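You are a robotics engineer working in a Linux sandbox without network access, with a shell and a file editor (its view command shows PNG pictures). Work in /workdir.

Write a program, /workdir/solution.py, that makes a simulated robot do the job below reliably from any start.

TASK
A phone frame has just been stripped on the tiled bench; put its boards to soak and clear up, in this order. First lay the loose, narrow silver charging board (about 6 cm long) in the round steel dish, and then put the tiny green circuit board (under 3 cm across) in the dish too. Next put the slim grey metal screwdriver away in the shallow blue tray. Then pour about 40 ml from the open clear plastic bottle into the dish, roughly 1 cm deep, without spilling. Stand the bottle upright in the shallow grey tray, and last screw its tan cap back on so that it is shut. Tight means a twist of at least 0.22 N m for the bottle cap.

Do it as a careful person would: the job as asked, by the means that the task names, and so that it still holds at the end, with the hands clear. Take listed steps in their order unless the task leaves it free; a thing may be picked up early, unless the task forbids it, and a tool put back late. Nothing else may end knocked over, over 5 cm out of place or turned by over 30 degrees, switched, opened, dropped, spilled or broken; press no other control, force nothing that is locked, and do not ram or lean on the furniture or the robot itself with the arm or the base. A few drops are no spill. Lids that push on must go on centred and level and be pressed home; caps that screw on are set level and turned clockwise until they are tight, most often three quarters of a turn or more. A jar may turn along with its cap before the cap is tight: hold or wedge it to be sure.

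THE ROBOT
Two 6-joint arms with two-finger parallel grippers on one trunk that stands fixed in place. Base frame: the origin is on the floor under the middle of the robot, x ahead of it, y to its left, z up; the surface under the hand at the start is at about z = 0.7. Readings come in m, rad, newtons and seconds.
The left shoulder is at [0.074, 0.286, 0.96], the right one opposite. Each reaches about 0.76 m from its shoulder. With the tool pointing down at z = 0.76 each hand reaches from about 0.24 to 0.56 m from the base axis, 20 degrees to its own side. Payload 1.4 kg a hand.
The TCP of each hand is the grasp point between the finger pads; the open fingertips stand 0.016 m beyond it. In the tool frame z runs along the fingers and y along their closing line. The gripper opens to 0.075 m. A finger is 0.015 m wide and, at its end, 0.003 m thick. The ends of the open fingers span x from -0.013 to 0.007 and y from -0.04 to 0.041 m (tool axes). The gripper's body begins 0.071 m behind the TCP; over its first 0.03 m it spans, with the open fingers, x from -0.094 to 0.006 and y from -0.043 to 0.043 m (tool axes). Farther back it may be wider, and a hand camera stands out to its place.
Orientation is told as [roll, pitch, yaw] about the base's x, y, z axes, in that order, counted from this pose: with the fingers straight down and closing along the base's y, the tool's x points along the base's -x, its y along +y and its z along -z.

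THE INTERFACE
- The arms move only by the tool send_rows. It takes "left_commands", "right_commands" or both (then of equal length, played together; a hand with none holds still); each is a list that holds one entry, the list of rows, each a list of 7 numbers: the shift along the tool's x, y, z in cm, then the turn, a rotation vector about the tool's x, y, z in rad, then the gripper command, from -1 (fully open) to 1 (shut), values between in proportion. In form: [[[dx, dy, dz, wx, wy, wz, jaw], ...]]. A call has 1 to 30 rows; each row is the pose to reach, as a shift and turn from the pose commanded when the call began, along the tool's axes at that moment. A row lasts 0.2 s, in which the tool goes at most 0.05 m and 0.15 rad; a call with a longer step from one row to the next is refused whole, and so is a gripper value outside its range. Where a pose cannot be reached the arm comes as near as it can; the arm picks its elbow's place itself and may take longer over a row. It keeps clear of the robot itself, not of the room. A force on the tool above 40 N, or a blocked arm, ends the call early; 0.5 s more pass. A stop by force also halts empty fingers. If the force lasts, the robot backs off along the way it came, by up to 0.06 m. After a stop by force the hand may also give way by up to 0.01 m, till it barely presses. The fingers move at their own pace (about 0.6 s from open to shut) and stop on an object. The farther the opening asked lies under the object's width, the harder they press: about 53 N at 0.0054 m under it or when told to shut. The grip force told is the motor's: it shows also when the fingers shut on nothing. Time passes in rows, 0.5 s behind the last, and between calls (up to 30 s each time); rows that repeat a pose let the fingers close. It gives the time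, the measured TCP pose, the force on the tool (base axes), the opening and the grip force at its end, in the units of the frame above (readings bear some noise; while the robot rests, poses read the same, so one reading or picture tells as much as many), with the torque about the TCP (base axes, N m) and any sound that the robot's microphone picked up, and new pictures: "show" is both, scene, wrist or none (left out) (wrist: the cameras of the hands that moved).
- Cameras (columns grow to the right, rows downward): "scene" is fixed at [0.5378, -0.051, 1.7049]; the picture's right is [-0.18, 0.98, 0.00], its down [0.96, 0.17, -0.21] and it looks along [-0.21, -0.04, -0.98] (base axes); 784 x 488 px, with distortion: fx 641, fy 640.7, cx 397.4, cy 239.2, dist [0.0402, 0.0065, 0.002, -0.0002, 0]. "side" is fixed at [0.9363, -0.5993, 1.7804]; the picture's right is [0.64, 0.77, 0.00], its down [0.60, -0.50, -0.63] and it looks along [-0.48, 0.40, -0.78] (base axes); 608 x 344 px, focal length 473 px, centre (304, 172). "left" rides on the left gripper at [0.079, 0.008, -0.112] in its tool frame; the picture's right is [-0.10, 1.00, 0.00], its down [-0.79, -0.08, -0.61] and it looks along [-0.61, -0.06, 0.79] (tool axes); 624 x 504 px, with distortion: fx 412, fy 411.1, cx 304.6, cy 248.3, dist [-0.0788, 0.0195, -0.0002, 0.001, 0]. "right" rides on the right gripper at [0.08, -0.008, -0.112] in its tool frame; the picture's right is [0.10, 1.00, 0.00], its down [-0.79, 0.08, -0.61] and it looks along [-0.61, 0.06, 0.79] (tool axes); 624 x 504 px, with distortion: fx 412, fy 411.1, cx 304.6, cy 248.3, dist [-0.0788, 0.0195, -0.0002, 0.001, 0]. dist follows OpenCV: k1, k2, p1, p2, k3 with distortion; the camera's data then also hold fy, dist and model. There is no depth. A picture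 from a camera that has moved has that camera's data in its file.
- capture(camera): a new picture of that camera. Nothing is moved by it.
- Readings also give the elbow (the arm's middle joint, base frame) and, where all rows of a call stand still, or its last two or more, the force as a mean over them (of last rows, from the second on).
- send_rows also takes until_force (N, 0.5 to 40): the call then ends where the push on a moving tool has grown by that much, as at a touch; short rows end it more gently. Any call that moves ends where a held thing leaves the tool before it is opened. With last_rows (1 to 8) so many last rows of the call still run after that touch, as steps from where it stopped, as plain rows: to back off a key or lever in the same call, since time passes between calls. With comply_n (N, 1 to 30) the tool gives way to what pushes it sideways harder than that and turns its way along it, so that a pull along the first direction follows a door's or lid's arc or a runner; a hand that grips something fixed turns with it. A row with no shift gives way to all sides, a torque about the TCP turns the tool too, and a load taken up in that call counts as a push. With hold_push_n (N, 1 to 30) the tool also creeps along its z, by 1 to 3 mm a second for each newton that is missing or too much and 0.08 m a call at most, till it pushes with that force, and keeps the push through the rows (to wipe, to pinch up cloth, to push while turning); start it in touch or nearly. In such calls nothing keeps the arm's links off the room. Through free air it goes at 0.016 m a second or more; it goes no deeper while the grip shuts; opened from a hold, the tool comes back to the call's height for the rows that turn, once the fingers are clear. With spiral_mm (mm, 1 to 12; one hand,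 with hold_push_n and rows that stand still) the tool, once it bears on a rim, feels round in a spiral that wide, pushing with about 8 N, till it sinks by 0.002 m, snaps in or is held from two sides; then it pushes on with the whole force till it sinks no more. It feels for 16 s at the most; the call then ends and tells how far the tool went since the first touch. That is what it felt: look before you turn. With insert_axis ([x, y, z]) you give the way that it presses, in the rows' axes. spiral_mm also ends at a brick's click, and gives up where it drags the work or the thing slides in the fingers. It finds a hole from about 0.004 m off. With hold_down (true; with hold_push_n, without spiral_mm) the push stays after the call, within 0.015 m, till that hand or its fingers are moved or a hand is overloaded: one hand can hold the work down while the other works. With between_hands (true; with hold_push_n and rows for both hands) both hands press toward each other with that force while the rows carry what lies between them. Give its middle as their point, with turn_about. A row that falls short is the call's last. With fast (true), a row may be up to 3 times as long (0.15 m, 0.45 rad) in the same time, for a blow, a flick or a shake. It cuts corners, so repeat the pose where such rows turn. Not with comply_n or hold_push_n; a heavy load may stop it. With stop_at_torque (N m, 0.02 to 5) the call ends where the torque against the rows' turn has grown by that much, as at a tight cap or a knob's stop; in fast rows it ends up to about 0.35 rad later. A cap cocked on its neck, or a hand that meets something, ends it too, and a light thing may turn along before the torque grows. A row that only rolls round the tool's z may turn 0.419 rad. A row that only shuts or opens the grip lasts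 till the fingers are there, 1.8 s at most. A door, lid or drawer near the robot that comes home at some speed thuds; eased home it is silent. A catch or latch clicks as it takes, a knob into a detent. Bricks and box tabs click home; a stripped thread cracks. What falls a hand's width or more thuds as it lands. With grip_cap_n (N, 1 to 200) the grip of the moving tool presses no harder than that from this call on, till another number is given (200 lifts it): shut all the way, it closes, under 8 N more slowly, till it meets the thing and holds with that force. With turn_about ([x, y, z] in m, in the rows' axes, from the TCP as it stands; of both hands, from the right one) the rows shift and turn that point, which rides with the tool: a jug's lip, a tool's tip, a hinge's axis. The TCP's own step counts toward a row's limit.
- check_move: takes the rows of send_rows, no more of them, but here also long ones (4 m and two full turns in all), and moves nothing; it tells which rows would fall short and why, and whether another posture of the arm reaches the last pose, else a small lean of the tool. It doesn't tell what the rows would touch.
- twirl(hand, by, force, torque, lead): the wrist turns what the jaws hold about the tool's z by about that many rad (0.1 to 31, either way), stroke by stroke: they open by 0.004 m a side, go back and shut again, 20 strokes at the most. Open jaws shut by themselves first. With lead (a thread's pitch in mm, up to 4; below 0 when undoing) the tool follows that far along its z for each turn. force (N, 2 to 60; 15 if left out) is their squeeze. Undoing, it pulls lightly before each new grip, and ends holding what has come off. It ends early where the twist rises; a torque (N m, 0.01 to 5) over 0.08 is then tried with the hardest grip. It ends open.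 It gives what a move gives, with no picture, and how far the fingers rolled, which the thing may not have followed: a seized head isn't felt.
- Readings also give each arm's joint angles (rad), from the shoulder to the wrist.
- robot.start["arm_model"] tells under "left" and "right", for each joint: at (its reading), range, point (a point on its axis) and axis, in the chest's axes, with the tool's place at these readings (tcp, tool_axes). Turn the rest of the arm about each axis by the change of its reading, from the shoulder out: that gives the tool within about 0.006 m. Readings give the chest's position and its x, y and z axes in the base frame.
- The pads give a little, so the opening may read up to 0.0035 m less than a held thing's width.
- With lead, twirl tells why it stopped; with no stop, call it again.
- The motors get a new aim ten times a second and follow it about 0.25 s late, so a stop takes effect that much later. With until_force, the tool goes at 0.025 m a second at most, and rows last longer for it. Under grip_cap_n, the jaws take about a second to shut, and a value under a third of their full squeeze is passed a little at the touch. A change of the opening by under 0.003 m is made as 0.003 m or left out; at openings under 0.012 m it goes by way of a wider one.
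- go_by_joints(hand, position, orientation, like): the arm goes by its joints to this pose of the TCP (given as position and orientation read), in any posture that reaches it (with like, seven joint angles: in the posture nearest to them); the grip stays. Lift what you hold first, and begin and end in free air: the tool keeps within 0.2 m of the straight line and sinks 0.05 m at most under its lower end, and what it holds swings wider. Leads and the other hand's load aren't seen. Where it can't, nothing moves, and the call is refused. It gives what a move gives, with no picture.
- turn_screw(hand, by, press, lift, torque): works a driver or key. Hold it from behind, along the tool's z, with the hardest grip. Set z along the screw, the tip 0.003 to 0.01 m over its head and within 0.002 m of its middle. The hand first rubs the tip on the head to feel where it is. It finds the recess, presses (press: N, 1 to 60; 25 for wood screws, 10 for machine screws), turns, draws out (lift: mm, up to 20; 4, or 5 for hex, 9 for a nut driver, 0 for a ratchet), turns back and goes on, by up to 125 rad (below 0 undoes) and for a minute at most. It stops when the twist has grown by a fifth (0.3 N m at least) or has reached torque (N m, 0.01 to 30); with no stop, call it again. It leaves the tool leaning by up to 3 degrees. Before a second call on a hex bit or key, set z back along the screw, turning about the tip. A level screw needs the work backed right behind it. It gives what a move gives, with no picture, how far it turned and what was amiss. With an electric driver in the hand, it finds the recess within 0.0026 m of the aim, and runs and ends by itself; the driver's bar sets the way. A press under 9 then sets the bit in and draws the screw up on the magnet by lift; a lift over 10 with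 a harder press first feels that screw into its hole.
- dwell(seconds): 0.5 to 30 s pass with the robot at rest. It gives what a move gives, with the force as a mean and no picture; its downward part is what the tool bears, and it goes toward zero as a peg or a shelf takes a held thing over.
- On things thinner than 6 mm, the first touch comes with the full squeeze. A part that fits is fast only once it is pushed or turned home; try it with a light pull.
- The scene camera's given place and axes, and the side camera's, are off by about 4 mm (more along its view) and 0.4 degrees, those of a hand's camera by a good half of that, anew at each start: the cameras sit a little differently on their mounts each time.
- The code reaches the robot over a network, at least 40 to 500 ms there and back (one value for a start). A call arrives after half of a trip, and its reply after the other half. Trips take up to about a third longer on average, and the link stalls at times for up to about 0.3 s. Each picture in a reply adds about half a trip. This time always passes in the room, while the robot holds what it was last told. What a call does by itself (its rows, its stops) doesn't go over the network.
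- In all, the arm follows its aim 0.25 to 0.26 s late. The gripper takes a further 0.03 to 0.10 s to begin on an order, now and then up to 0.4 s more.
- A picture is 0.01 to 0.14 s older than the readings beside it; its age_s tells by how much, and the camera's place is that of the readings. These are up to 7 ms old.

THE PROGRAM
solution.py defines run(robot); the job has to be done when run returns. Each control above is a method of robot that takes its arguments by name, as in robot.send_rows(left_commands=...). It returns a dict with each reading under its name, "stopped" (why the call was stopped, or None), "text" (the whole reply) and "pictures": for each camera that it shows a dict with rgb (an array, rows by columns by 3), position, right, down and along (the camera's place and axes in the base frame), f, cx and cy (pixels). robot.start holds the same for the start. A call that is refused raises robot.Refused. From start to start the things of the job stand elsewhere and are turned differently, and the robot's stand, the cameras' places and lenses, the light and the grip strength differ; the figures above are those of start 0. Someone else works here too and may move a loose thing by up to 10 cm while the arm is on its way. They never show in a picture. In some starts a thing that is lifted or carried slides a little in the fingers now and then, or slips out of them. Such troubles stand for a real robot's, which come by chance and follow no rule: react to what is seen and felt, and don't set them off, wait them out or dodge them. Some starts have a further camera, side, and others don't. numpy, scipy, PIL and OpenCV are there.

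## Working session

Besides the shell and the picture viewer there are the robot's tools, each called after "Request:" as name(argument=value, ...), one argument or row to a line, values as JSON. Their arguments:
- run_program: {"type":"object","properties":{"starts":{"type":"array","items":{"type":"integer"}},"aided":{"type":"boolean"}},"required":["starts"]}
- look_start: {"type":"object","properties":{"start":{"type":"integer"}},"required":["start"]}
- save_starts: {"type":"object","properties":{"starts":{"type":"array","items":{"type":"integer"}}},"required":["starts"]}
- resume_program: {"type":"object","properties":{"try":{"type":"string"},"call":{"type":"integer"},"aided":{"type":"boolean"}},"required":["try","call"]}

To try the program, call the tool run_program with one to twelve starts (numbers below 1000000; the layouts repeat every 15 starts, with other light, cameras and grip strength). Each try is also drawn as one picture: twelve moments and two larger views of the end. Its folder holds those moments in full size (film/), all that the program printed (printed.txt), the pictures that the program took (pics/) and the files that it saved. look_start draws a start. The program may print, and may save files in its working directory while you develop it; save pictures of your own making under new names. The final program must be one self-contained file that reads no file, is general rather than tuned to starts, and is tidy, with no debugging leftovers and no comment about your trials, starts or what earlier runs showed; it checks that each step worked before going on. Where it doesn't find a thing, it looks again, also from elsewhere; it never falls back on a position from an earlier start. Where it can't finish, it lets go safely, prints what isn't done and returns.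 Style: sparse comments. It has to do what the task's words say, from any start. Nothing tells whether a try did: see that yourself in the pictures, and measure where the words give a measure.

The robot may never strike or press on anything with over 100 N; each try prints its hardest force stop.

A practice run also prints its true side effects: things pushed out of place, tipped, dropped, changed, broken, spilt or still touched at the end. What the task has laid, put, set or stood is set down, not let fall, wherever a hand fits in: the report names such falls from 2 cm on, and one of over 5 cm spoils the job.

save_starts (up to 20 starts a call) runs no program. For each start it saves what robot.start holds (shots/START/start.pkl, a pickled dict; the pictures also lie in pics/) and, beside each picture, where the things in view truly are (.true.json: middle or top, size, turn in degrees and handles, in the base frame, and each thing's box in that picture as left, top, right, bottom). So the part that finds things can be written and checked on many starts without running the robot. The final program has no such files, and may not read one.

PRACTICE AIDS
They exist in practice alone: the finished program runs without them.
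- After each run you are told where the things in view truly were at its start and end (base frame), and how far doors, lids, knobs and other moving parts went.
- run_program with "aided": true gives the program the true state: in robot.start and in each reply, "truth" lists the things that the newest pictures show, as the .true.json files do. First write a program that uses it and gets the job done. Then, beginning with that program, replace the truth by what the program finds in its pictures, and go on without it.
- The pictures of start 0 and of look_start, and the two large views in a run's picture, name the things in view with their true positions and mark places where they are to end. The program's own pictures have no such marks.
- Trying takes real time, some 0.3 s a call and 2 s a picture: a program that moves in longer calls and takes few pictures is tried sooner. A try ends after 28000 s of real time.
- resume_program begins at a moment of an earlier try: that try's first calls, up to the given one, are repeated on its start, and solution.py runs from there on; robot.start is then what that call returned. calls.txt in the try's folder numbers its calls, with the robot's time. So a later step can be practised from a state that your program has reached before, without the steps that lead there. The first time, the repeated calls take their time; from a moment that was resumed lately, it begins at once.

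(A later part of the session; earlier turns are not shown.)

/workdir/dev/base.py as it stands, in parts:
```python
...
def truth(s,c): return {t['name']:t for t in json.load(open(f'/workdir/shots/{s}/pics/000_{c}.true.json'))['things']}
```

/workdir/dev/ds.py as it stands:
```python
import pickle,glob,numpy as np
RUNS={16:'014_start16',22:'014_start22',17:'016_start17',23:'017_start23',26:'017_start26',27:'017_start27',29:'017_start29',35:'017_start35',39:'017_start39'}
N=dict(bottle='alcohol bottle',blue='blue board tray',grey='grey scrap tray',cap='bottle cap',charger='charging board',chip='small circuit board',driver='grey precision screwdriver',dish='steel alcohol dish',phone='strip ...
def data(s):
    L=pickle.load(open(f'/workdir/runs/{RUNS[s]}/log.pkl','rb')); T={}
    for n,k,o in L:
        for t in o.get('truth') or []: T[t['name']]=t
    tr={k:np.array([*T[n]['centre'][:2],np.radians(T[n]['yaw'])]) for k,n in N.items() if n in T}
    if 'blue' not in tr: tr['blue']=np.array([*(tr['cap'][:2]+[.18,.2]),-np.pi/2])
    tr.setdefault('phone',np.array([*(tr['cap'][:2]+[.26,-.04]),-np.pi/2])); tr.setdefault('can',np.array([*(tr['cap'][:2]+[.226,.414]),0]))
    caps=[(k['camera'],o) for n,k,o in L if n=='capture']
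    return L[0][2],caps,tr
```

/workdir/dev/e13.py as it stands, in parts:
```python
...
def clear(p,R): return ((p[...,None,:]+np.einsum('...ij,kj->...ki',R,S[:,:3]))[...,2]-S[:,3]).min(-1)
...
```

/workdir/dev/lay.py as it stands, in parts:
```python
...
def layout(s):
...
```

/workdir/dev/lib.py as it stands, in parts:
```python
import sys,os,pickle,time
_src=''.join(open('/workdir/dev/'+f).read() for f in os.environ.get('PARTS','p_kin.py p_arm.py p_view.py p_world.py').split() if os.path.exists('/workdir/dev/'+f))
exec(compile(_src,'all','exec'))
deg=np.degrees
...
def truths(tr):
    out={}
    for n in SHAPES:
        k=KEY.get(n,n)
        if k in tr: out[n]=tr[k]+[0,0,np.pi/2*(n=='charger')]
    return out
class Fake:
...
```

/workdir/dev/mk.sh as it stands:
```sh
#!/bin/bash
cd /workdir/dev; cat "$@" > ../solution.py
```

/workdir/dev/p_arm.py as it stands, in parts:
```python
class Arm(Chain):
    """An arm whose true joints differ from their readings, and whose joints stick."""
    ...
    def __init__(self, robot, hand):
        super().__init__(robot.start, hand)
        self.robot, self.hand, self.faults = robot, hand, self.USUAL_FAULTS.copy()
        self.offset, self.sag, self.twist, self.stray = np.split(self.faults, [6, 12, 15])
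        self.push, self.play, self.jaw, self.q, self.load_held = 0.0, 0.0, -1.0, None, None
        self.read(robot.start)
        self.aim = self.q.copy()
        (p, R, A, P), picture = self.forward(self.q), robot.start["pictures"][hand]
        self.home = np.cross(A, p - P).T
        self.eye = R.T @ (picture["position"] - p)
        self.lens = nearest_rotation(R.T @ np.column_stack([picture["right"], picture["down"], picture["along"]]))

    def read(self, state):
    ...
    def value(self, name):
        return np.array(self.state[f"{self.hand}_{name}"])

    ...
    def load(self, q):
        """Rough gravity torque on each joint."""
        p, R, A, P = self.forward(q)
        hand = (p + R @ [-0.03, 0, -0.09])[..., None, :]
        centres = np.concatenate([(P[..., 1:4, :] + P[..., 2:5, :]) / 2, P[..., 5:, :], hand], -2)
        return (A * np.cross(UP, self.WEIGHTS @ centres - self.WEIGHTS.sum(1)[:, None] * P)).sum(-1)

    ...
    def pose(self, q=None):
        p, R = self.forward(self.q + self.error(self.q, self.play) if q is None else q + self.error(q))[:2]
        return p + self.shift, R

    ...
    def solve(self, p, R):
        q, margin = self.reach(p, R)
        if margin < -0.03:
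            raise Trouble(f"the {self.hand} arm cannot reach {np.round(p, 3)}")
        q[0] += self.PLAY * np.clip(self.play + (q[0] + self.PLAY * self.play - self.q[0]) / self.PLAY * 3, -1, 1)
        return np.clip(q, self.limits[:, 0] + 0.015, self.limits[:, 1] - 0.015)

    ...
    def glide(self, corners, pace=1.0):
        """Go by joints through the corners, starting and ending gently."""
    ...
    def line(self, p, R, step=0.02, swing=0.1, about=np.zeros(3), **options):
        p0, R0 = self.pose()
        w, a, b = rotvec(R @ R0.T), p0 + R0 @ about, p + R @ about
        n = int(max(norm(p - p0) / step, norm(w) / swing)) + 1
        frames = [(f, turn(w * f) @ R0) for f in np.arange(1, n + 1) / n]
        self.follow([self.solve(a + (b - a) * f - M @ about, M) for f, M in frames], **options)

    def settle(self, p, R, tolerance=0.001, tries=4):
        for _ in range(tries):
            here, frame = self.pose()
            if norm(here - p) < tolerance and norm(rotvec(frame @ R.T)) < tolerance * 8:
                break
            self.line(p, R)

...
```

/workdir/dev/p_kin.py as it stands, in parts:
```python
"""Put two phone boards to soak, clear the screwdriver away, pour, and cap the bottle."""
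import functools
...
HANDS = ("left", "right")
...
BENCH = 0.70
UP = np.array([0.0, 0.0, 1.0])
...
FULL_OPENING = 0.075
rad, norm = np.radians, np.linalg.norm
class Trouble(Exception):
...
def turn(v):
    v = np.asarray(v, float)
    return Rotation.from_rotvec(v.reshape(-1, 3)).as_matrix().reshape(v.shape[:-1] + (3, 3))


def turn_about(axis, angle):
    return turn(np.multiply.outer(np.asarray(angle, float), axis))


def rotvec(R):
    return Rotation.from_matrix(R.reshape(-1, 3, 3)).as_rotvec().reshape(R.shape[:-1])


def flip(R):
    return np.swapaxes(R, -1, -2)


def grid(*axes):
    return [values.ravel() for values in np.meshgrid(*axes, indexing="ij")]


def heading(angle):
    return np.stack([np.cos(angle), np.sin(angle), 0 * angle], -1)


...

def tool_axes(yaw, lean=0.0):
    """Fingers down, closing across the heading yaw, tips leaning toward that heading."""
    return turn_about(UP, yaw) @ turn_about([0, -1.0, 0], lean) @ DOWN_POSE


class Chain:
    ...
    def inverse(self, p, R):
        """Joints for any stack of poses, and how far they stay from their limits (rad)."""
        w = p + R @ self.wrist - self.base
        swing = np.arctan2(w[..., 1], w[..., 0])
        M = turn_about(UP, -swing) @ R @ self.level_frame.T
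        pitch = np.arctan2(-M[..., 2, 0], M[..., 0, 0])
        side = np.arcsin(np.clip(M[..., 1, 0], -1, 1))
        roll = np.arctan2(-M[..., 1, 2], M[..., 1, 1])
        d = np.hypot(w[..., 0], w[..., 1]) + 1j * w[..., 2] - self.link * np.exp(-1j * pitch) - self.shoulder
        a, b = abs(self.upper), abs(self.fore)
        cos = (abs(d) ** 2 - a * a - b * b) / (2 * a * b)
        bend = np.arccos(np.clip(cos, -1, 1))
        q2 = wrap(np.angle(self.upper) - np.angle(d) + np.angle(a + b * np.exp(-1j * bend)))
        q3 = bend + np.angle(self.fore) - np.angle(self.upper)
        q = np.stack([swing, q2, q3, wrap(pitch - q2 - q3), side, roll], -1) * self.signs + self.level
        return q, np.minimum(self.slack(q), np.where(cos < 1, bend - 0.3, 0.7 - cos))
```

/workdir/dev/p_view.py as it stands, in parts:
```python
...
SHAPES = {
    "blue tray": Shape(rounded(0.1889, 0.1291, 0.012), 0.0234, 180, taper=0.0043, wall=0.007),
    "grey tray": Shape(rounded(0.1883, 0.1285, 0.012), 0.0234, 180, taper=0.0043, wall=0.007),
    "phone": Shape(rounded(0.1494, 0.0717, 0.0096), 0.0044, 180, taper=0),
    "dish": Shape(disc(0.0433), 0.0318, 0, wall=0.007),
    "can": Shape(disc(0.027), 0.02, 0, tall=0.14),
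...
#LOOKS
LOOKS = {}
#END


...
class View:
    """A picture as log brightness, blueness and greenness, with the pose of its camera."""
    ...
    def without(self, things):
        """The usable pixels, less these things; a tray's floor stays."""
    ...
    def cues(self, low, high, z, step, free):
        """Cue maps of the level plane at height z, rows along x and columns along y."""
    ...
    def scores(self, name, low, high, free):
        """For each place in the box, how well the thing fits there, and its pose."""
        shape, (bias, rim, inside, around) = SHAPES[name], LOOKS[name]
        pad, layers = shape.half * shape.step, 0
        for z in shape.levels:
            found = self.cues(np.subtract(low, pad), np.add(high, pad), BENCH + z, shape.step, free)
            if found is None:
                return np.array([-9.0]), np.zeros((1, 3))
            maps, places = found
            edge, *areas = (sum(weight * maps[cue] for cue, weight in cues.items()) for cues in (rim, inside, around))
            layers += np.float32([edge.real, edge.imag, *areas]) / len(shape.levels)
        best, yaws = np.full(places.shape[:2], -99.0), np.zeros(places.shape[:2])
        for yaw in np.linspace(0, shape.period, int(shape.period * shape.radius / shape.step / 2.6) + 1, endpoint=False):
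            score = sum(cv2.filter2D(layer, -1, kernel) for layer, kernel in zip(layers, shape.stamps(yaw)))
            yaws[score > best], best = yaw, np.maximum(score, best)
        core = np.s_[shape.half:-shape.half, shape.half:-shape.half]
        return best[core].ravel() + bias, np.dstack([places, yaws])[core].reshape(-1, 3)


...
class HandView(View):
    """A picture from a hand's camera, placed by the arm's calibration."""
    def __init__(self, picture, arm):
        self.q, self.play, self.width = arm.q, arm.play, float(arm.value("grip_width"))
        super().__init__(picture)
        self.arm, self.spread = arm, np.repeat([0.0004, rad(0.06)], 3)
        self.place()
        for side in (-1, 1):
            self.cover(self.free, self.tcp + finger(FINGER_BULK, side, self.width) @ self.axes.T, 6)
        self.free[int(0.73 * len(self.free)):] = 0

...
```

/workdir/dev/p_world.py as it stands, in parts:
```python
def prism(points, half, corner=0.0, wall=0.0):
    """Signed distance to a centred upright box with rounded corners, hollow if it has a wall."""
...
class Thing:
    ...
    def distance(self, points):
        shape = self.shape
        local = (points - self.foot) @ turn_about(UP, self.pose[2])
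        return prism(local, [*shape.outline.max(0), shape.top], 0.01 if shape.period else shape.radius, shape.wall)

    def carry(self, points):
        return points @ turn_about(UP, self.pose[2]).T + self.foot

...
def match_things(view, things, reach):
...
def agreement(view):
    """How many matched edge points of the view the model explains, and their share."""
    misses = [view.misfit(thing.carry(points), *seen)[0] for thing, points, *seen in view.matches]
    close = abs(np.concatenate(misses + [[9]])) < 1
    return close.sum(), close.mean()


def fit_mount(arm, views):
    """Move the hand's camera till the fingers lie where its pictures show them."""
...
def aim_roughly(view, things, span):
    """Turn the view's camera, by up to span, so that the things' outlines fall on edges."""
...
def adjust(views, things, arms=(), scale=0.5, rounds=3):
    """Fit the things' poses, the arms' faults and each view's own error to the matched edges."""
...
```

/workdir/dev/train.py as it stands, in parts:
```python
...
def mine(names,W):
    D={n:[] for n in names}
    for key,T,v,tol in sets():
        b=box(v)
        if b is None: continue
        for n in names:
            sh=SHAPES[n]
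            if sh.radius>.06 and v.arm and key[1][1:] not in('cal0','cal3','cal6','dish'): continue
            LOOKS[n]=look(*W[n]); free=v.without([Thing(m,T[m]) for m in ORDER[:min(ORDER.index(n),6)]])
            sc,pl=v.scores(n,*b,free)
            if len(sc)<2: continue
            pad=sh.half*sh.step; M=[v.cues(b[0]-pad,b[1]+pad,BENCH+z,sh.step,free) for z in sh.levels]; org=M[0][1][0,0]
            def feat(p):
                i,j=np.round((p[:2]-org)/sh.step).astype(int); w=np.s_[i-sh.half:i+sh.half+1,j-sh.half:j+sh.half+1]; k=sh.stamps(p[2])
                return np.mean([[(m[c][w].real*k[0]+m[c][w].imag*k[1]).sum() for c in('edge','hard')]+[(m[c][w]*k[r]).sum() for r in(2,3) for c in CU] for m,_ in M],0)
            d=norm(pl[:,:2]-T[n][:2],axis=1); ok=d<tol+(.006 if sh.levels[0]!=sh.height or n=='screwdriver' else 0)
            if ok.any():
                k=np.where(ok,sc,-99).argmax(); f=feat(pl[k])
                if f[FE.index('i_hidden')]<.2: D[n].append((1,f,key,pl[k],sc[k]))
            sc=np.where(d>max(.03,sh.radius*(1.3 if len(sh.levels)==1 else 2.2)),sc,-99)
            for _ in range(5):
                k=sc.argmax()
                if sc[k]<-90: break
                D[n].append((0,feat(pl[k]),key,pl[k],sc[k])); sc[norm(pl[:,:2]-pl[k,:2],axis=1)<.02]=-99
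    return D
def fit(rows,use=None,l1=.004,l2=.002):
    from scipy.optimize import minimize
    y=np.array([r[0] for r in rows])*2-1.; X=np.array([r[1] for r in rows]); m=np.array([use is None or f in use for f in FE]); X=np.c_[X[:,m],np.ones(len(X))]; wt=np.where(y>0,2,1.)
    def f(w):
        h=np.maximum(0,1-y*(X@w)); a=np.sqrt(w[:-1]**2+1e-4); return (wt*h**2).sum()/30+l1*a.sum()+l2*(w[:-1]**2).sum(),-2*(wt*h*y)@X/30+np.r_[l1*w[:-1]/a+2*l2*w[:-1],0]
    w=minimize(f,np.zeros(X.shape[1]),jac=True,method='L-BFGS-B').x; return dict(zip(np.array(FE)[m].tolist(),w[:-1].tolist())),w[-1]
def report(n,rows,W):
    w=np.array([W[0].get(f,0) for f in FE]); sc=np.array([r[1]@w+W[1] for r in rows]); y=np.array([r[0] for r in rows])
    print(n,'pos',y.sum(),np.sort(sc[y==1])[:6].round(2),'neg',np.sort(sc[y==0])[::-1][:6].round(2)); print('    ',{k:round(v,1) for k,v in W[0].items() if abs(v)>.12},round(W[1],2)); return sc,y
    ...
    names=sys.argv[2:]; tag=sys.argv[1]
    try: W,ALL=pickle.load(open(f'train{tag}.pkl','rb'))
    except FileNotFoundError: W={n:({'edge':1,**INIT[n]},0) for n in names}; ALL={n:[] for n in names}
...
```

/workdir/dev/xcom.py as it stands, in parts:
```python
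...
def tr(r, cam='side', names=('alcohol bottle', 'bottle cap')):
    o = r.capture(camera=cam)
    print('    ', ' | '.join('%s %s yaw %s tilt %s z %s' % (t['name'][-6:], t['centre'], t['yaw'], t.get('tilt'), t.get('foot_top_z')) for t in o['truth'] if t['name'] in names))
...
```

View /workdir/v/m.png

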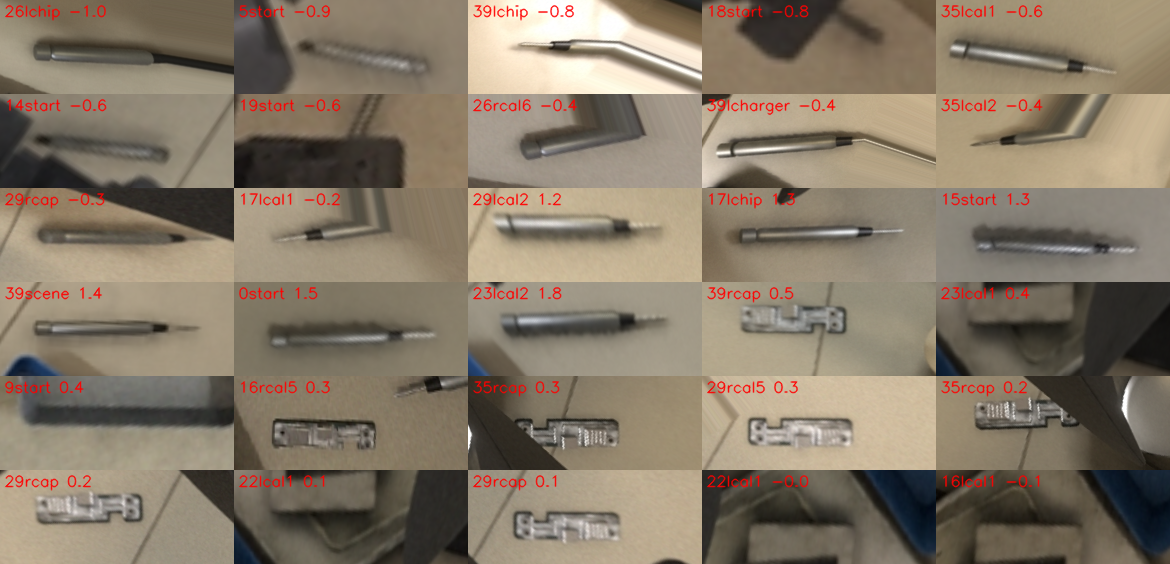

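```bash
cd /workdir/dev
python3 - <<'E'
s=open('p_kin.py').read()
s=s.replace('''def tool_axes(yaw, lean=0.0):''','''def bearing(v):
    return np.arctan2(v[..., 1], v[..., 0])


def tool_axes(yaw, lean=0.0):''')
s=s.replace("swing = np.arctan2(w[..., 1], w[..., 0])","swing = bearing(w)")
open('p_kin.py','w').write(s)
s=open('p_arm.py').read()
s=s.replace('load_held','hold')
open('p_arm.py','w').write(s)
s=open('p_view.py').read()
s=s.replace('float(arm.value("grip_width"))','arm.width')
open('p_view.py','w').write(s)
E
cat > p_plan.py <<'E'


@functools.cache
def hand_balls(width):
    """Balls (x, y, z, radius) that cover the hand, in the tool's frame."""
    balls = [(0.079, 0, -0.112, 0.027), (0.035, 0, -0.125, 0.025)] + [(-0.044, 0, z, 0.04) for z in (-0.13, -0.18, -0.23)]
    balls += [(x, y, -0.083, 0.017) for x in np.linspace(-0.083, -0.005, 4) for y in np.linspace(-0.045, 0.045, 4)]
    for z, r in ((0.0145, 0.0015), (0.005, 0.002), (-0.005, 0.003), (-0.016, 0.004), (-0.03, 0.007), (-0.048, 0.01)):
        spine = np.linspace(0.76 * z - 0.016 + r, 0.0065 - r, 3)
        balls += [(x, side * (width / 2 + r), z, r) for x in spine for side in (-1, 1)]
    return np.array(balls)


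class Hold:
    """A thing in the hand, with its frame given in the tool's."""

    def __init__(self, thing, p, R):
        self.name, shape = thing.name, thing.shape
        self.foot, self.axes = (thing.foot - p) @ R, R.T @ turn_about(UP, thing.pose[2])
        rings = np.vstack([shape.points[::4] + UP * z for z in np.linspace(0, shape.top, int(shape.top / 0.025) + 1)])
        self.balls = np.c_[self.foot + rings @ self.axes.T, np.zeros(len(rings))]

    def tool(self, foot, axes):
        R = axes @ self.axes.T
        return foot - R @ self.foot, R


# Centre, half size and corner radius: the robot's crossbar and shoulders, and the bounds of its work space.
KEEP_OUT = [((0, 0, 0.826), (0.162, 0.6, 0.02), 0), ((0.06, 0.3, 0.9), (0.06, 0.06, 0.1), 0.06),
            ((0.06, -0.3, 0.9), (0.06, 0.06, 0.1), 0.06), ((1.15, 0, 1.23), (0.5, 1, 0.3), 0), ((0.5, 1.03, 1), (1, 0.5, 1), 0)]
HOVER = UP * 0.05


class Room:
    """Where the things are, and how the arms get round them."""

    def __init__(self, robot):
        self.robot, self.arms = robot, [Arm(robot, hand) for hand in HANDS]
        self.things, self.parked, self.berth = {}, set(), 0.04
        self.random = np.random.default_rng(0)

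    def clearance(self, p, R, balls, skip=(), sink=0.0):
        """The least gap between the balls and anything; fingers and load may come nearer to the bench by sink."""
        centres, radii = p[..., None, :] + balls[:, :3] @ flip(R), balls[:, 3]
        gaps = [centres[..., 2] - BENCH + sink * (radii < 0.012)]
        gaps += [prism(centres - centre, half, corner) for centre, half, corner in KEEP_OUT]
        gaps += [thing.distance(centres) for name, thing in self.things.items() if name not in skip]
        return (np.min(gaps, 0) - radii).min(-1)

    def strain(self, arm, p, R, balls, skip=(), shifts=(0 * HOVER, HOVER / 2, HOVER)):
        """A cost for each pose and its shifts that grows without bound near a joint's limit or an obstacle."""
        margin = np.min([arm.reach(p + shift, R)[1] for shift in shifts], 0) - 0.02
        live, gap = margin > 0, np.zeros(len(p))
        gap[live] = np.min([self.clearance((p + shift)[live], R[live], balls, skip, 0.03) for shift in shifts], 0)
        return np.where(gap > 0, 0.04 / (abs(margin) + 0.01) + 0.004 / (abs(gap) + 0.0005), np.inf)

    def route(self, arm, goal, skip=()):
        """Two waypoints that lead clear of everything; a load stays low and near upright."""
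        balls = hand_balls(round(arm.width, 3))
        balls = np.vstack([balls, arm.hold.balls]) if arm.hold else balls
        best = np.linspace(arm.q, goal, 4)
        for spread in (0, 0.15, 0.4, 0.25, 0.15, 0.4, 0.1, 0.05):
            noise = self.random.normal(size=(50 if spread else 1, 4, 6)) * np.array([[0], [1], [1], [0]])
            ways = best + noise * np.linspace(0, spread, len(noise))[:, None, None]
            q = np.linspace(ways[:, :-1], ways[:, 1:], 12, axis=2).reshape(len(ways), -1, 6)
            p, R = arm.pose(q)
            gap = self.clearance(p, R, balls, skip)
            wanted = np.min([gap[:, [end]] + 0.3 * norm(p - p[:, [end]], axis=2) for end in (0, -1)], 0).clip(max=self.berth)
            lack = np.maximum(wanted - gap, 0).max(1) + np.maximum(min(0.04, arm.slack(best).min()) - arm.slack(ways).min(1), 0)
            cost = 200 * lack + norm(np.diff(ways, axis=1), axis=2).sum(1)
            if arm.hold:
                upright = (R @ arm.hold.axes)[..., 2, 2]
                cost += 10 * p[..., 2].mean(1) + 20 * np.maximum(upright[:, [0, -1]].min(1) - 0.1 - upright.min(1), 0)
            best, lack = ways[cost.argmin()], lack[cost.argmin()]
            if lack < 0.001 and (not spread or spread < 0.4):
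                break
        if lack > self.berth / 2:
            raise Trouble(f"there is no clear way for the {arm.hand} arm")
        return best[1:]

    def go(self, arm, p, R, skip=()):
        self.park([other for other in self.arms if other is not arm])
        self.parked.discard(arm)
        arm.glide(self.route(arm, arm.solve(p, R), skip), 0.6 if arm.hold else 1)

    def park(self, arms):
        for arm in arms:
            if arm not in self.parked:
                p = arm.base + [0.19, 0.1 * np.sign(arm.base[1]), 1]
                R = arm.hold.tool(p, turn_about(UP, bearing(arm.hold.axes[1])))[1] if False else tool_axes(0.0)
                arm.glide(self.route(arm, arm.solve(p, R)), 0.6 if arm.hold else 1)
                self.parked.add(arm)

    def lookouts(self, arm, points, nearest=0.2):
        """Random clear poses of the hand, and which of the points its camera sees from each."""
        aims, spread = self.random.choice(points, 1500), self.random.uniform
        yaw, (roll, side, lean) = bearing(aims - arm.base), rad(spread([-90, -20, -25], [90, 20, 55], (len(aims), 3))).T
        R = turn(heading(yaw) * side[:, None]) @ turn(heading(yaw - np.pi / 2) * lean[:, None]) @ tool_axes(yaw + roll)
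        p = aims - R @ arm.eye - R @ [-0.37, 0, 0.93] * spread(nearest, 0.38, (len(aims), 1))
        good = (arm.reach(p, R)[1] > 0.12) & (self.clearance(p, R, hand_balls(FULL_OPENING)) > self.berth + 0.01)
        p, R = p[good], R[good]
        x, y, z = np.moveaxis((points - (p + R @ arm.eye)[:, None]) @ R @ arm.lens, 2, 0)
        return p, R, (abs(x) < 0.65 * z) & (y > -0.52 * z) & (y < 0.12 * z) & (z < 0.45)
E
python3 - <<'E'
s=open('/workdir/dev/p_plan.py').read()
s=s.replace('''                R = arm.hold.tool(p, turn_about(UP, bearing(arm.hold.axes[1])))[1] if False else tool_axes(0.0)
                arm.glide(self.route(arm, arm.solve(p, R)), 0.6 if arm.hold else 1)''','''                arm.glide(self.route(arm, arm.solve(p, tool_axes(0.0))), 0.6 if arm.hold else 1)''')
open('/workdir/dev/p_plan.py','w').write(s)
E
cat > p_eyes.py <<'E'


LANDMARKS = ("blue tray", "grey tray", "phone", "dish")
AREA = np.array([[0.17, -0.48], [0.78, 0.5]])


def refine(view, thing, reaches):
    """Slide the thing till its outline lies on the view's edges."""
    spread, view.spread = view.spread, view.spread * 1e-3
    noise, given, arm = view.noise.copy(), view.given, view.arm
    view.given, view.arm, view.noise[:] = (view.t, view.R), None, 0
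    for reach in reaches:
        match_things(view, [thing], reach)
        adjust([view], [thing], scale=reach / 5)
    view.spread, view.given, view.arm, view.noise[:] = spread, given, arm, noise
    return thing


class Eyes(Room):
    """Finds the things, and learns from them how the arms truly stand."""

    def __init__(self, robot):
        super().__init__(robot)
        self.scene, self.finished, self.mistakes = None, set(), []

    def shoot(self, arm):
        return HandView(self.robot.capture(camera=arm.hand)["pictures"][arm.hand], arm)

    def detect(self, view, name, near=None, span=0.03):
        """The thing at its best fit in the view, near a place or anywhere; None if nothing fits."""
        low, high = AREA if near is None else near[:2] + np.array([[-span], [span]])
        larger = [self.things[other] for other in itertools.takewhile(name.__ne__, SHAPES) if other in self.things]
        scores, poses = view.scores(name, low, high, view.without(larger))
        for other, place in self.mistakes:
            scores[(other == name) & (view.arm is None) & (norm(poses[:, :2] - place, axis=1) < 0.02)] = -9
        return Thing(name, poses[scores.argmax()]) if scores.max() > -0.3 else None

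    def survey(self):
        """Clear the overhead camera's sight and bring all things' places up to date."""
        self.park(self.arms)
        view = View(self.robot.capture(camera="scene")["pictures"]["scene"])
        view.noise[:] = self.scene.noise if self.scene else 0
        view.place()
        for name in SHAPES:
            if name in self.finished or any(arm.hold and arm.hold.name == name for arm in self.arms):
                continue
            old = self.things.pop(name, None)
            new = old and self.detect(view, name, old.foot, 0.012) or self.detect(view, name)
            if new and name in LANDMARKS:
                refine(view, new, (4, 3, 2))
            if new:
                self.things[name] = old if old and norm(new.foot - old.foot) < 0.004 else new
        self.scene = self.scene or view

    def calibrate(self):
        """Picture the large things from very different postures and fit each arm's faults to them."""
        marks = [self.things[name] for name in LANDMARKS if name in self.things]
        if len(marks) < 2:
            raise Trouble("too few things are in sight to check the arms against")
        points, views = np.vstack([mark.carry(mark.shape.points) for mark in marks]), [self.scene]
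        match_things(self.scene, marks, 2.5)
        for arm in self.arms:
            self.berth, own = 0.04, []
            for count in range(12):
                p, R, seen = self.lookouts(arm, points, 0.3 if len(own) < 3 else 0.18)
                q = arm.reach(p, R)[0]
                novelty = np.min([norm((q - view.q) * [1.5, 1.5, 1.5, 1, 1, 0.6], axis=1) for view in own] or [1], 0)
                k = (novelty * np.minimum(seen.sum(1), 110 if own else 400)).argmax()
                self.go(arm, p[k], R[k])
                view = self.shoot(arm)
                if len(own) in (0, 4):
                    fit_mount(arm, [view, *own])
                if self.register(view, marks, rad(3 if own else 8)):
                    own.append(view)
                    for slack in (10, 0.1):
                        view.spread = view.spread * slack
                        adjust(views + own, marks, self.arms, scale=1 if slack > 1 else 0.5)
                self.berth = 0.04 if len(own) < 3 else 0.02
                if len(own) == 8:
                    break
            if len(own) < 5:
                raise Trouble(f"the {arm.hand} hand's camera does not agree with the overhead one")
            views += own
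            for _ in range(2):
                for view in views:
                    match_things(view, marks, 2.5)
                adjust(views, marks, self.arms)
        self.berth = 0.015

    @staticmethod
    def register(view, marks, span):
        aim_roughly(view, marks, span)
        spread, view.spread = view.spread, np.repeat([0.015, 0.06], 3)
        for reach in (12, 8, 5, 3):
            match_things(view, marks, reach)
            adjust([view], [], scale=reach / 5)
        view.spread, (count, share) = spread, agreement(view)
        return count > 40 and share > 0.5

    def look(self, arm, name):
        """Find a thing again from close by, as the hand sees it."""
        view, old = self.shoot(arm), self.things.pop(name)
        new = self.detect(view, name, old.foot) or self.detect(view, name, old.foot, 0.13)
        if not new:
            self.mistakes.append((name, old.pose[:2]))
            raise Trouble(f"the {name} is not where it was seen")
        self.things[name] = refine(view, new, (6, 4, 2.5))
        return self.things[name]
E
cat > p_job.py <<'E'


# For each thing: the opening to come with, and places to pinch it (x, y, heading in degrees, width).
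GRIPS = {"charger": (0.034, [(0, 0, 0, 0.016)]),
         "chip": (0.045, [(0.003, 0, -3.5, 0.0235), (0, 0.001, 84, 0.0277)]),
         "screwdriver": (0.026, [(-0.01, 0, 0, 0.008)])}
FLOORS = {"dish": 0.004, "blue tray": 0.002, "grey tray": 0.002}


class Tidier(Eyes):
    """Carries small things to where they belong."""

    def places(self, name, home):
        """Foot, yaw and cost of each way to lay the thing in its home."""
        box = self.things[home]
        x, y, yaw = grid(*([np.linspace(-0.03, 0.03, 3)] * 2 if home != "dish" else [[0], [0]]), rad(np.arange(0, 360, 10)))
        lift = FLOORS[home] + (0.007 if name == "chip" else 0.0015)
        return box.carry(np.c_[x, y, 0 * x + lift]), yaw, 10 * np.hypot(x, y)

    def waysides(self, home):
        """Free spots among the things, from which the arm nearer to the home could take over."""
        things, goal = list(self.things.values()), self.things[home].foot
        feet = self.random.dirichlet([0.3] * len(things), 400) @ [thing.foot for thing in things]
        feet = feet[np.all([norm(feet - thing.foot, axis=1) > thing.shape.radius + 0.03 for thing in things], 0)][:40]
        spot, yaw = grid(range(len(feet)), rad(np.arange(0, 360, 20)))
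        base = min((arm.base + UP * BENCH for arm in self.arms), key=lambda base: norm(base - goal))
        way = feet[spot] - base
        return feet[spot] + UP * 0.0015, yaw, 10 * abs(norm(way, axis=1) - norm(goal - base)) + abs(np.sin(yaw - bearing(way)))

    def choose_place(self, arm, hold, width, feet, yaw, cost):
        p, R = hold.tool(feet, turn_about(UP, yaw))
        cost = cost + self.strain(arm, p, R, np.vstack([hand_balls(round(width + 0.009, 3)), hold.balls]), [hold.name])
        cost = cost + 0.1 * norm(arm.reach(p, R)[0] - arm.q, axis=1)
        return cost.min(), p[cost.argmin()], R[cost.argmin()]

    def choose_grip(self, thing, places):
        """The arm, tool pose and width of the easiest pinch from which one of the places is in reach."""
        opening, grips = GRIPS[thing.name]
        kind, half_turn, lean = grid(range(len(grips)), [0, np.pi], rad(np.arange(-32, 44, 4)))
        x, y, angle, width = np.array(grips)[kind].T
        R = tool_axes(thing.pose[2] + rad(angle) + half_turn, lean)
        tips = np.c_[np.clip(0.001 + 0.02 * lean, -0.003, 0.005), 0 * x, 0 * x + 0.016]
        p, least, best = thing.carry(np.c_[x, y, 0 * x]) - (R @ tips[..., None])[..., 0], np.inf, None
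        for arm in self.arms:
            cost = self.strain(arm, p, R, hand_balls(opening), [thing.name]) + 4 * lean ** 2
            cost += 0.3 * norm(arm.reach(p + HOVER, R)[0] - arm.q, axis=1)
            for k in np.argsort(cost):
                if cost[k] < least:
                    total = cost[k] + self.choose_place(arm, Hold(thing, p[k], R[k]), width[k], *places)[0]
                    least, best = (total, (arm, p[k], R[k], width[k])) if total < least else (least, best)
        return best

    def pick(self, name, home):
        for looks in range(5):
            thing = self.things[name]
            grip = self.choose_grip(thing, self.places(name, home)) or self.choose_grip(thing, self.waysides(home))
            if not grip:
                raise Trouble(f"no hand can get at the {name}")
            arm, p, R, width = grip
            here, frame = arm.pose()
            if looks and norm(here - p - HOVER) < 0.012 and norm(rotvec(frame @ R.T)) < 0.25:
                break
            arm.jaw = 1 - 2 * GRIPS[name][0] / FULL_OPENING
            self.go(arm, p + HOVER, R)
            self.look(arm, name)
        else:
            raise Trouble(f"the {name} does not hold still")
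        arm.line(p + UP * 0.008, R, step=0.012)
        arm.settle(p + UP * 0.008, R)
        arm.line(p, R, step=0.002, push=6)
        arm.grip(0, rows=4, grip_cap_n=15)
        arm.hold = Hold(self.things.pop(name), p, R)
        arm.line(p + HOVER, R, step=0.006)
        if not -0.005 < arm.width - width < 0.003:
            raise Trouble(f"the {name} is not held squarely")
        return arm

    def put(self, arm, home):
        name = arm.hold.name
        for looks in range(5):
            cost, p, R = self.choose_place(arm, arm.hold, arm.width, *self.places(name, home))
            arrived = np.isfinite(cost)
            if not arrived:
                cost, p, R = self.choose_place(arm, arm.hold, arm.width, *self.waysides(home))
            if not np.isfinite(cost):
                raise Trouble(f"there is no place in reach for the {name}")
            here, frame = arm.pose()
            if looks and norm(here - p - HOVER) < 0.012 and norm(rotvec(frame @ R.T)) < 0.25:
                break
            self.go(arm, p + HOVER, R)
            if arrived:
                self.look(arm, home)
        arm.line(p + UP * 0.03, R, step=0.008)
        arm.settle(p + UP * 0.03, R)
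        arm.line(p, R, step=0.005)
        arm.grip(max(arm.width + 0.011, 0.018))
        arm.hold = None
        arm.line(p + HOVER, R, step=0.008)
        return arrived
E
cat > wlooks.py <<'E'
import re
def write(W,look):
    out=[]
    for n,(w,b) in W.items():
        b,*parts=look(w,b)
        f=lambda d:'dict('+', '.join(f'{k}={round(float(v),1):g}' for k,v in d.items() if round(v,1))+')'
        out.append(f'    "{n}": ({b:.1f}, {f(parts[0])}, {f(parts[1])},\n{" "*(len(n)+9)}{f(parts[2])}),')
    s=open('/workdir/dev/p_view.py').read()
    s=re.sub(r'#LOOKS\n.*#END\n','#LOOKS\nLOOKS = {\n'+'\n'.join(out)+'\n}\n#END\n',s,flags=re.S); open('/workdir/dev/p_view.py','w').write(s)
E
cat > t13.py <<'E'
from train import *
import wlooks
WW={}
for tag in 'AB':
  W,ALL=pickle.load(open(f'train{tag}.pkl','rb'))
  for n in W:
    rows=[r for r in ALL[n] if r[2][1]!='side']
    if n=='screwdriver':
        ch={}
        for r in ALL['charger']:
            if r[0]: ch[r[2][0]]=r[3][:2]
        rows=[r for r in rows if r[0] or r[2][0] not in ch or norm(r[3][:2]-ch[r[2][0]])>.05]
    if n in('screwdriver','charger'):
        rows=[r for r in rows if not r[0] or (r[1][FE.index('i_hidden')]<.03 and r[1][FE.index('a_hidden')]<.15 and r[2] not in[(5,'start'),(18,'start'),(19,'start'),(14,'start')])]
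    Wn=fit(rows,l1=.01); Wn=fit(rows,[k for k,v in Wn[0].items() if abs(v)>.8 and 'hidden' not in k],l1=.002); report(n,rows,Wn); WW[n]=Wn
wlooks.write(WW,look)
E
OMP_NUM_THREADS=1 timeout 500 python3 t13.py; sed -n '/#LOOKS/,/#END/p' p_view.py
```

```text
blue tray pos 51 [0.78 0.86 0.92 1.   1.15 1.32] neg [-0.82 -0.83 -0.85 -0.87 -0.9  -0.93]
     {'i_blue': 4.8} -1.74
grey tray pos 40 [0.47 0.67 0.83 0.87 0.93 1.14] neg [-0.72 -0.72 -0.75 -0.81 -0.82 -0.83]
     {'edge': 2.5, 'hard': 2.6, 'i_grey': 3.9, 'i_dark': 2.3, 'i_busy': -2.4, 'a_grey': -3.4} -3.66
phone pos 40 [-0.53 -0.17  0.28  0.37  0.71  0.75] neg [-0.08 -0.53 -0.57 -0.62 -0.63 -0.64]
     {'hard': 4.7, 'i_tan': -1.8, 'i_sharp': 2.5, 'a_grey': -5.5, 'a_tan': 1.5, 'a_bright': -5.8} -3.59
dish pos 83 [-0.09  0.67  0.67  0.74  0.82  0.82] neg [-0.25 -0.54 -0.65 -0.68 -0.68 -0.7 ]
     {'edge': 1.7, 'hard': 6.1, 'i_tan': -3.3, 'i_dark': 4.7, 'i_sharp': 0.2} -4.16
can pos 25 [0.63 0.66 0.67 0.77 0.82 0.9 ] neg [-0.48 -0.49 -0.67 -0.75 -0.76 -0.78]
     {'edge': 3.9, 'hard': 2.8, 'i_grey': 1.6, 'i_tan': 1.4, 'i_red': 2.8, 'i_sharp': 4.2, 'a_green': -2.3, 'a_busy': 1.3, 'a_sharp': 1.9} -7.03
bottle pos 30 [-0.13 -0.06 -0.    0.54  0.86  0.9 ] neg [ 0.06 -0.05 -0.4  -0.6  -0.62 -0.63]
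     {'edge': 3.1, 'hard': 3.0, 'i_tan': -2.9, 'i_dark': -2.8, 'i_busy': 3.0, 'a_grey': -3.5, 'a_dark': -3.5, 'a_sharp': -1.2} -1.83
cap pos 86 [0.17 0.79 0.81 0.95 0.97 1.13] neg [-0.65 -0.69 -0.72 -0.73 -0.75 -0.79]
     {'edge': 5.1, 'hard': 3.4, 'i_busy': -2.9} -3.71
chip pos 71 [0.63 0.8  0.91 0.94 1.05 1.34] neg [-0.77 -0.82 -0.83 -0.89 -0.9  -0.91]
     {'edge': 2.0, 'hard': 2.0, 'i_grey': 1.3, 'i_tan': -2.3, 'i_green': 4.0, 'i_sharp': 1.3} -4.26
charger pos 45 [0.24 0.35 0.35 0.41 0.41 0.49] neg [ 0.38  0.05 -0.15 -0.17 -0.28 -0.31]
     {'hard': 2.5, 'i_grey': 1.8, 'i_tan': -3.1, 'i_dark': -5.7, 'i_busy': 4.5, 'a_grey': -9.7, 'a_dark': -4.8} -3.93
screwdriver pos 36 [-0.29 -0.22  0.05  0.24  0.47  0.51] neg [ 0.08 -0.03 -0.13 -0.15 -0.15 -0.22]
     {'hard': 5.7, 'i_grey': 0.9, 'i_tan': -1.8, 'a_grey': -7.4, 'a_tan': -3.8, 'a_dark': -10.7, 'a_busy': 5.8} -3.88
#LOOKS
LOOKS = {
    "blue tray": (-1.7, dict(), dict(blue=4.8),
                  dict()),
    "grey tray": (-3.7, dict(edge=2.5, hard=2.6), dict(grey=3.9, dark=2.3, busy=-2.4),
                  dict(grey=-3.4)),
    "phone": (-3.6, dict(hard=4.7), dict(tan=-1.8, sharp=2.5),
              dict(grey=-5.5, tan=1.5, bright=-5.8)),
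    "dish": (-4.2, dict(edge=1.7, hard=6.1), dict(tan=-3.3, dark=4.7, sharp=0.2),
             dict()),
    "can": (-7.0, dict(edge=3.9, hard=2.8), dict(grey=1.6, tan=1.4, red=2.8, sharp=4.2),
            dict(green=-2.3, busy=1.3, sharp=1.9)),
    "bottle": (-1.8, dict(edge=3.1, hard=3), dict(tan=-2.9, dark=-2.8, busy=3),
               dict(grey=-3.5, dark=-3.5, sharp=-1.2)),
    "cap": (-3.7, dict(edge=5.1, hard=3.4), dict(busy=-2.9),
            dict()),
    "chip": (-4.3, dict(edge=2, hard=2), dict(grey=1.3, tan=-2.3, green=4, sharp=1.3),
             dict()),
    "charger": (-3.9, dict(hard=2.5), dict(grey=1.8, tan=-3.1, dark=-5.7, busy=4.5),
                dict(grey=-9.7, dark=-4.8)),
    "screwdriver": (-3.9, dict(hard=5.7), dict(grey=0.9, tan=-1.8),
                    dict(grey=-7.4, tan=-3.8, dark=-10.7, busy=5.8)),
}
#END
```

```bash
cd /workdir/dev; df -h /workdir | tail -1; du -sh /workdir/runs
python3 - <<'E'
s=open('p_view.py').read()
s=s.replace('''(-1.7, dict(), dict(blue=4.8),
                  dict()),''','''(-2.6, dict(edge=1.5), dict(blue=4.5),
                  dict(blue=-1)),''')
s=s.replace("(sum(weight * maps[cue] for cue, weight in cues.items()) for cues in","(sum(weight * maps[cue] for cue, weight in cues.items()) + 0 * maps[\"busy\"] for cues in")
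open('p_view.py','w').write(s)
s=open('lib.py').read()
s=s.replace("p_world.py'","p_world.py p_plan.py p_eyes.py p_job.py p_pour.py p_cap.py'")
s+='''
def room(s,cls=None):
    st=load(s); tr=layout(s%15)
    if s%15: tr['blue']=np.r_[tr['cap'][:2]+[.18,.2],-np.pi/2]
    tr['phone']=np.r_[tr['cap'][:2]+[.26,-.04],-np.pi/2]; tr['can']=np.r_[tr['cap'][:2]+[.226,.414],0]
    J=(cls or Tidier)(Fake(st)); J.things={n:Thing(n,p) for n,p in truths(tr).items()}; J.berth=.015
    for a in J.arms: a.q=a.solve(a.base+[.19,.1*np.sign(a.base[1]),1],tool_axes(0.)); a.aim=a.q.copy()
    return J
'''
open('lib.py','w').write(s)
E
cat > t14.py <<'E'
from lib import *
for s in range(15):
    J=room(s); out=[]; t0=time.time()
    for n,h in (('charger','dish'),('chip','dish'),('screwdriver','blue tray')):
        th=J.things[n]; g=J.choose_grip(th,J.places(n,h)); tag=''
        if not g: g=J.choose_grip(th,J.waysides(h)); tag='RELAY'
        if not g: out.append(n+' NONE'); continue
        a,p,R,w=g; q0=a.q.copy(); r1=J.route(a,a.solve(p+HOVER,R)); a.q=r1[-1]; a.hold=Hold(J.things.pop(n),p,R)
        c,p2,R2=J.choose_place(a,a.hold,w,*(J.waysides(h) if tag else J.places(n,h))); a.state=dict(a.state); a.state[a.hand+'_grip_width']=w
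        r2=J.route(a,a.solve(p2+HOVER,R2)); zs=a.pose(np.vstack([np.linspace(x,y,10) for x,y in zip([a.q,*r2],r2)]))[0][:,2]
        out.append('%s %s%s lean %3.0f m %.2f/%.2f c %.1f zmax %.3f'%(n[:4],a.hand[0],tag,deg(np.arcsin(-R[2,0])),a.reach(p+HOVER,R)[1],a.reach(p2+HOVER,R2)[1],c,zs.max())); a.hold=None; a.q=q0
    print(s,' | '.join(out),'t %.1f'%(time.time()-t0),flush=True)
E
OMP_NUM_THREADS=1 timeout 550 python3 t14.py
```

```text
/dev/vda        252G  2.5G   79G   3% /
841M	/workdir/runs
0 char r lean   4 m 0.61/0.44 c 0.9 zmax 0.772 | chip r lean  20 m 0.17/0.66 c 0.5 zmax 0.778 | scre l lean   8 m 0.94/0.35 c 0.3 zmax 0.770 t 0.5
1 char l lean   4 m 1.00/0.64 c 0.9 zmax 0.772 | chip l lean   4 m 0.79/0.66 c 0.6 zmax 0.777 | scre l lean -20 m 0.77/0.62 c 0.3 zmax 0.770 t 0.4
2 char l lean  -0 m 0.96/0.51 c 1.0 zmax 0.772 | chip l lean  -0 m 0.89/0.48 c 0.7 zmax 0.777 | scre l lean  -0 m 0.98/0.53 c 0.3 zmax 0.770 t 0.5
3 char l lean   4 m 0.85/0.33 c 1.0 zmax 0.772 | chip l lean  -0 m 1.00/0.38 c 0.7 zmax 0.777 | scre l lean  -0 m 0.49/0.58 c 0.4 zmax 0.776 t 0.7
4 char l lean   4 m 1.00/0.69 c 0.9 zmax 0.772 | chip l lean   4 m 0.82/0.68 c 0.6 zmax 0.777 | scre l lean  -0 m 0.91/0.59 c 0.3 zmax 0.769 t 0.5
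5 char l lean   4 m 0.79/0.50 c 0.9 zmax 0.772 | chip l lean  -0 m 0.95/0.50 c 0.9 zmax 0.777 | scre l lean  -0 m 0.96/0.56 c 0.3 zmax 0.770 t 0.5
6 char l lean  20 m 0.89/0.29 c 1.0 zmax 0.774 | chip l lean  20 m 0.77/0.32 c 0.6 zmax 0.779 | scre l lean  -0 m 0.88/0.36 c 0.4 zmax 0.772 t 0.5
7 char l lean   4 m 0.71/0.51 c 1.0 zmax 0.775 | chip l lean  20 m 0.85/0.84 c 0.5 zmax 0.778 | scre l lean  -8 m 0.40/0.70 c 0.3 zmax 0.773 t 0.4
8 char l lean   4 m 0.56/0.52 c 1.0 zmax 0.777 | chip l lean  -0 m 0.87/0.50 c 0.7 zmax 0.777 | scre l lean   4 m 0.95/0.59 c 0.3 zmax 0.770 t 0.5
9 char l lean   4 m 0.96/0.40 c 1.0 zmax 0.772 | chip l lean  -0 m 0.82/0.42 c 1.0 zmax 0.777 | scre l lean   4 m 0.84/0.53 c 0.3 zmax 0.770 t 0.5
10 char l lean  -4 m 0.94/0.55 c 1.4 zmax 0.772 | chip l lean  -0 m 0.69/0.57 c 0.7 zmax 0.777 | scre l lean  -0 m 0.88/0.60 c 0.3 zmax 0.769 t 0.4
11 char r lean  20 m 1.19/0.28 c 1.0 zmax 0.772 | chip l lean  24 m 1.02/0.40 c 0.5 zmax 0.778 | scre l lean  -4 m 0.61/0.18 c 1.3 zmax 0.769 t 0.4
12 char l lean  -0 m 0.69/0.59 c 1.0 zmax 0.773 | chip lRELAY lean -28 m 0.69/0.55 c 1.4 zmax 0.767 | scre l lean  -0 m 0.93/0.70 c 0.3 zmax 0.770 t 0.6
13 char r lean  12 m 0.42/0.41 c 0.9 zmax 0.772 | chip r lean  12 m 0.62/0.45 c 0.5 zmax 0.778 | scre l lean  -4 m 0.86/0.21 c 0.5 zmax 0.772 t 0.6
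14 char l lean   4 m 0.99/0.42 c 1.0 zmax 0.772 | chip l lean  16 m 1.04/0.67 c 0.4 zmax 0.778 | scre l lean  -0 m 0.86/0.59 c 0.3 zmax 0.771 t 0.4
```

```bash
cd /workdir/dev
cat >> p_job.py <<'E'

    def recover(self):
        """After a mishap: let empty fingers open, and rise clear."""
        for arm in self.arms:
            if arm not in self.parked:
                if not arm.hold or arm.width < 0.003:
                    arm.hold = None
                    arm.grip(min(arm.width + 0.012, FULL_OPENING))
                p, R = arm.pose()
                if p[2] < BENCH + 0.06:
                    arm.line(p + HOVER, R, step=0.01)

    def stow(self, name, home):
        for _ in range(8):
            try:
                holder = next((arm for arm in self.arms if arm.hold), None)
                self.need(*[home] if holder else [home, name])
                if self.put(holder or self.pick(name, home), home):
                    self.finished.add(name)
                    return
            except Trouble as trouble:
                print(f"Trying again: {trouble}.")
                self.recover()
        raise Trouble(f"the {name} would not go into the {home}")

    def need(self, *names):
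        self.survey()
        for name in names:
            if name not in self.things:
                raise Trouble(f"the {name} is not to be seen")
E
cat > xrun.py <<'E'


import pickle, time, traceback
deg = np.degrees
np.set_printoptions(precision=4, suppress=True, linewidth=160)
NAMES = {'bottle': 'alcohol bottle', 'blue tray': 'blue board tray', 'grey tray': 'grey scrap tray', 'cap': 'bottle cap', 'charger': 'charging board', 'chip': 'small circuit board', 'screwdriver': 'grey precision screwdriver', 'dish': 'steel alcohol dish', 'phone': 'stripped phone frame', 'can': 'empty red can'}
class Logged:
    def __init__(s, robot):
        s._r = robot; s.start = robot.start; s.Refused = robot.Refused; s.n = 0; s.truth = {}; s.t = 0; s.log = []; s.views = []; s.note(robot.start)
    def note(s, o):
        s.t = o.get('t', s.t)
        for t in o.get('truth', []) or []: s.truth[t['name']] = dict(t, at=s.n)
    def __getattr__(s, name):
        def f(**k):
            o = getattr(s._r, name)(**k); s.n += 1; s.note(o); s.log.append((name, k, {a: b for a, b in o.items() if a != 'pictures'}))
            extra = [l for l in o['text'].split('\n') if not l.startswith(('t:', 'left_', 'right_', 'chest', 'left joints', 'right joints', 'taken', 'stops so far'))]
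            if o.get('stopped') or extra: print('  [call %d %s]' % (s.n, name), o.get('stopped'), extra)
            if name == 'capture': s.last = o['pictures'][k['camera']]
            return o
        return f
    def true(s, n):
        t = s.truth.get(NAMES[n])
        return None if t is None else np.array([*t['centre'][:2], rad(t['yaw'] + 90 * (n == 'charger'))])
def say(r, *a): print('[%d %.0fs]' % (r.n, r.t), *a, flush=True)
def miss(r, th):
    t = r.true(th.name)
    if t is None: return '%s %s' % (th.pose[:2].round(3), deg(th.pose[2]).round())
    per = th.shape.period
    return 'err %s %s' % (((th.pose[:2] - t[:2]) * 1e3).round(1), deg((th.pose[2] - t[2] + per / 2) % per - per / 2).round() if per else '')
def spy(J, r):
    def keep(view, tag):
        r.views.append(dict(n=r.n, tag=tag, view=view, png=cv2.imencode('.png', r.last['rgb'][..., ::-1])[1], pic={k: v for k, v in r.last.items() if k != 'rgb'}, truth={k: dict(v) for k, v in r.truth.items()}, things={k: (t.pose.copy(), t.floor) for k, t in J.things.items()}))
    def wrapm(name, after):
        if not hasattr(J, name): return
        f = getattr(J, name)
        def g(*a, **k):
            o = f(*a, **k); after(o, *a, **k); return o
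        setattr(J, name, g)
    wrapm('shoot', lambda v, arm: keep(v, arm.hand))
    wrapm('overhead', lambda v: keep(v, 'scene'))
    def surveyed(o):
        bad = [n + ' ' + (miss(r, J.things[n]) if n in J.things else 'MISSING') for n in SHAPES if n not in J.finished and (n not in J.things or r.true(n) is not None and norm(J.things[n].pose[:2] - r.true(n)[:2]) > .012)]
        say(r, 'survey', bad)
    wrapm('survey', surveyed)
    wrapm('calibrate', lambda o: [say(r, 'calib', a.hand, deg(a.offset).round(1), deg(a.sag).round(2), deg(a.twist).round(2)) for a in J.arms] + [say(r, [n[:4] + ' ' + miss(r, J.things[n]) for n in LANDMARKS if n in J.things])])
    wrapm('look', lambda th, arm, name, *a, **k: say(r, 'look', arm.hand, name, miss(r, th)))
    wrapm('pick', lambda arm, *a: say(r, 'picked', arm.hold.name, 'w', arm.width, 'lean', deg(np.arcsin(-arm.pose()[1][2, 0])).round()))
    return wrapm, keep
def save(r):
    out = []
    for d in r.views:
        v = d.pop('view'); v.place(); d.update(t=v.t, R=v.R, free=cv2.imencode('.png', v.free)[1], tcp=getattr(v, 'tcp', None), axes=getattr(v, 'axes', None), width=getattr(v, 'width', None)); out.append(d)
    pickle.dump(out, open('views.pkl', 'wb')); pickle.dump(r.log, open('calls.pkl', 'wb'))
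def run(robot):
    r = Logged(robot)
    try: main(r)
    except Exception: traceback.print_exc(file=__import__('sys').stdout)
    finally: save(r)
E
python3 - <<'E'
s=open('p_eyes.py').read()
s=s.replace('''        self.park(self.arms)
        view = View(self.robot.capture(camera="scene")["pictures"]["scene"])
        view.noise[:] = self.scene.noise if self.scene else 0
        view.place()
''','''        self.park(self.arms)
        view = self.overhead()
''').replace('''    def detect(self''','''    def overhead(self):
        view = View(self.robot.capture(camera="scene")["pictures"]["scene"])
        view.noise[:] = self.scene.noise if self.scene else 0
        view.place()
        return view

    def detect(self''',1)
open('p_eyes.py','w').write(s)
E
cat > y1.py <<'E'
def main(r):
    J = Tidier(r); wrapm, keep = spy(J, r)
    def put(ok, arm, home):
        arm.grip(.06); J.shoot(arm); say(r, 'put', ok, [(n, r.truth[NAMES[n]]['centre'], r.truth[NAMES[n]].get('tilt')) for n in ('charger', 'chip', 'screwdriver', home) if NAMES[n] in r.truth and r.truth[NAMES[n]]['at'] == r.n])
    wrapm('put', put)
    wrapm('pick', lambda arm, *a: J.shoot(arm))
    J.survey(); J.calibrate()
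    J.stow('charger', 'dish'); J.stow('chip', 'dish'); J.stow('screwdriver', 'blue tray'); J.survey()
E
./mk.sh p_kin.py p_arm.py p_view.py p_world.py p_plan.py p_eyes.py p_job.py xrun.py y1.py
```

```text
(no output)
```

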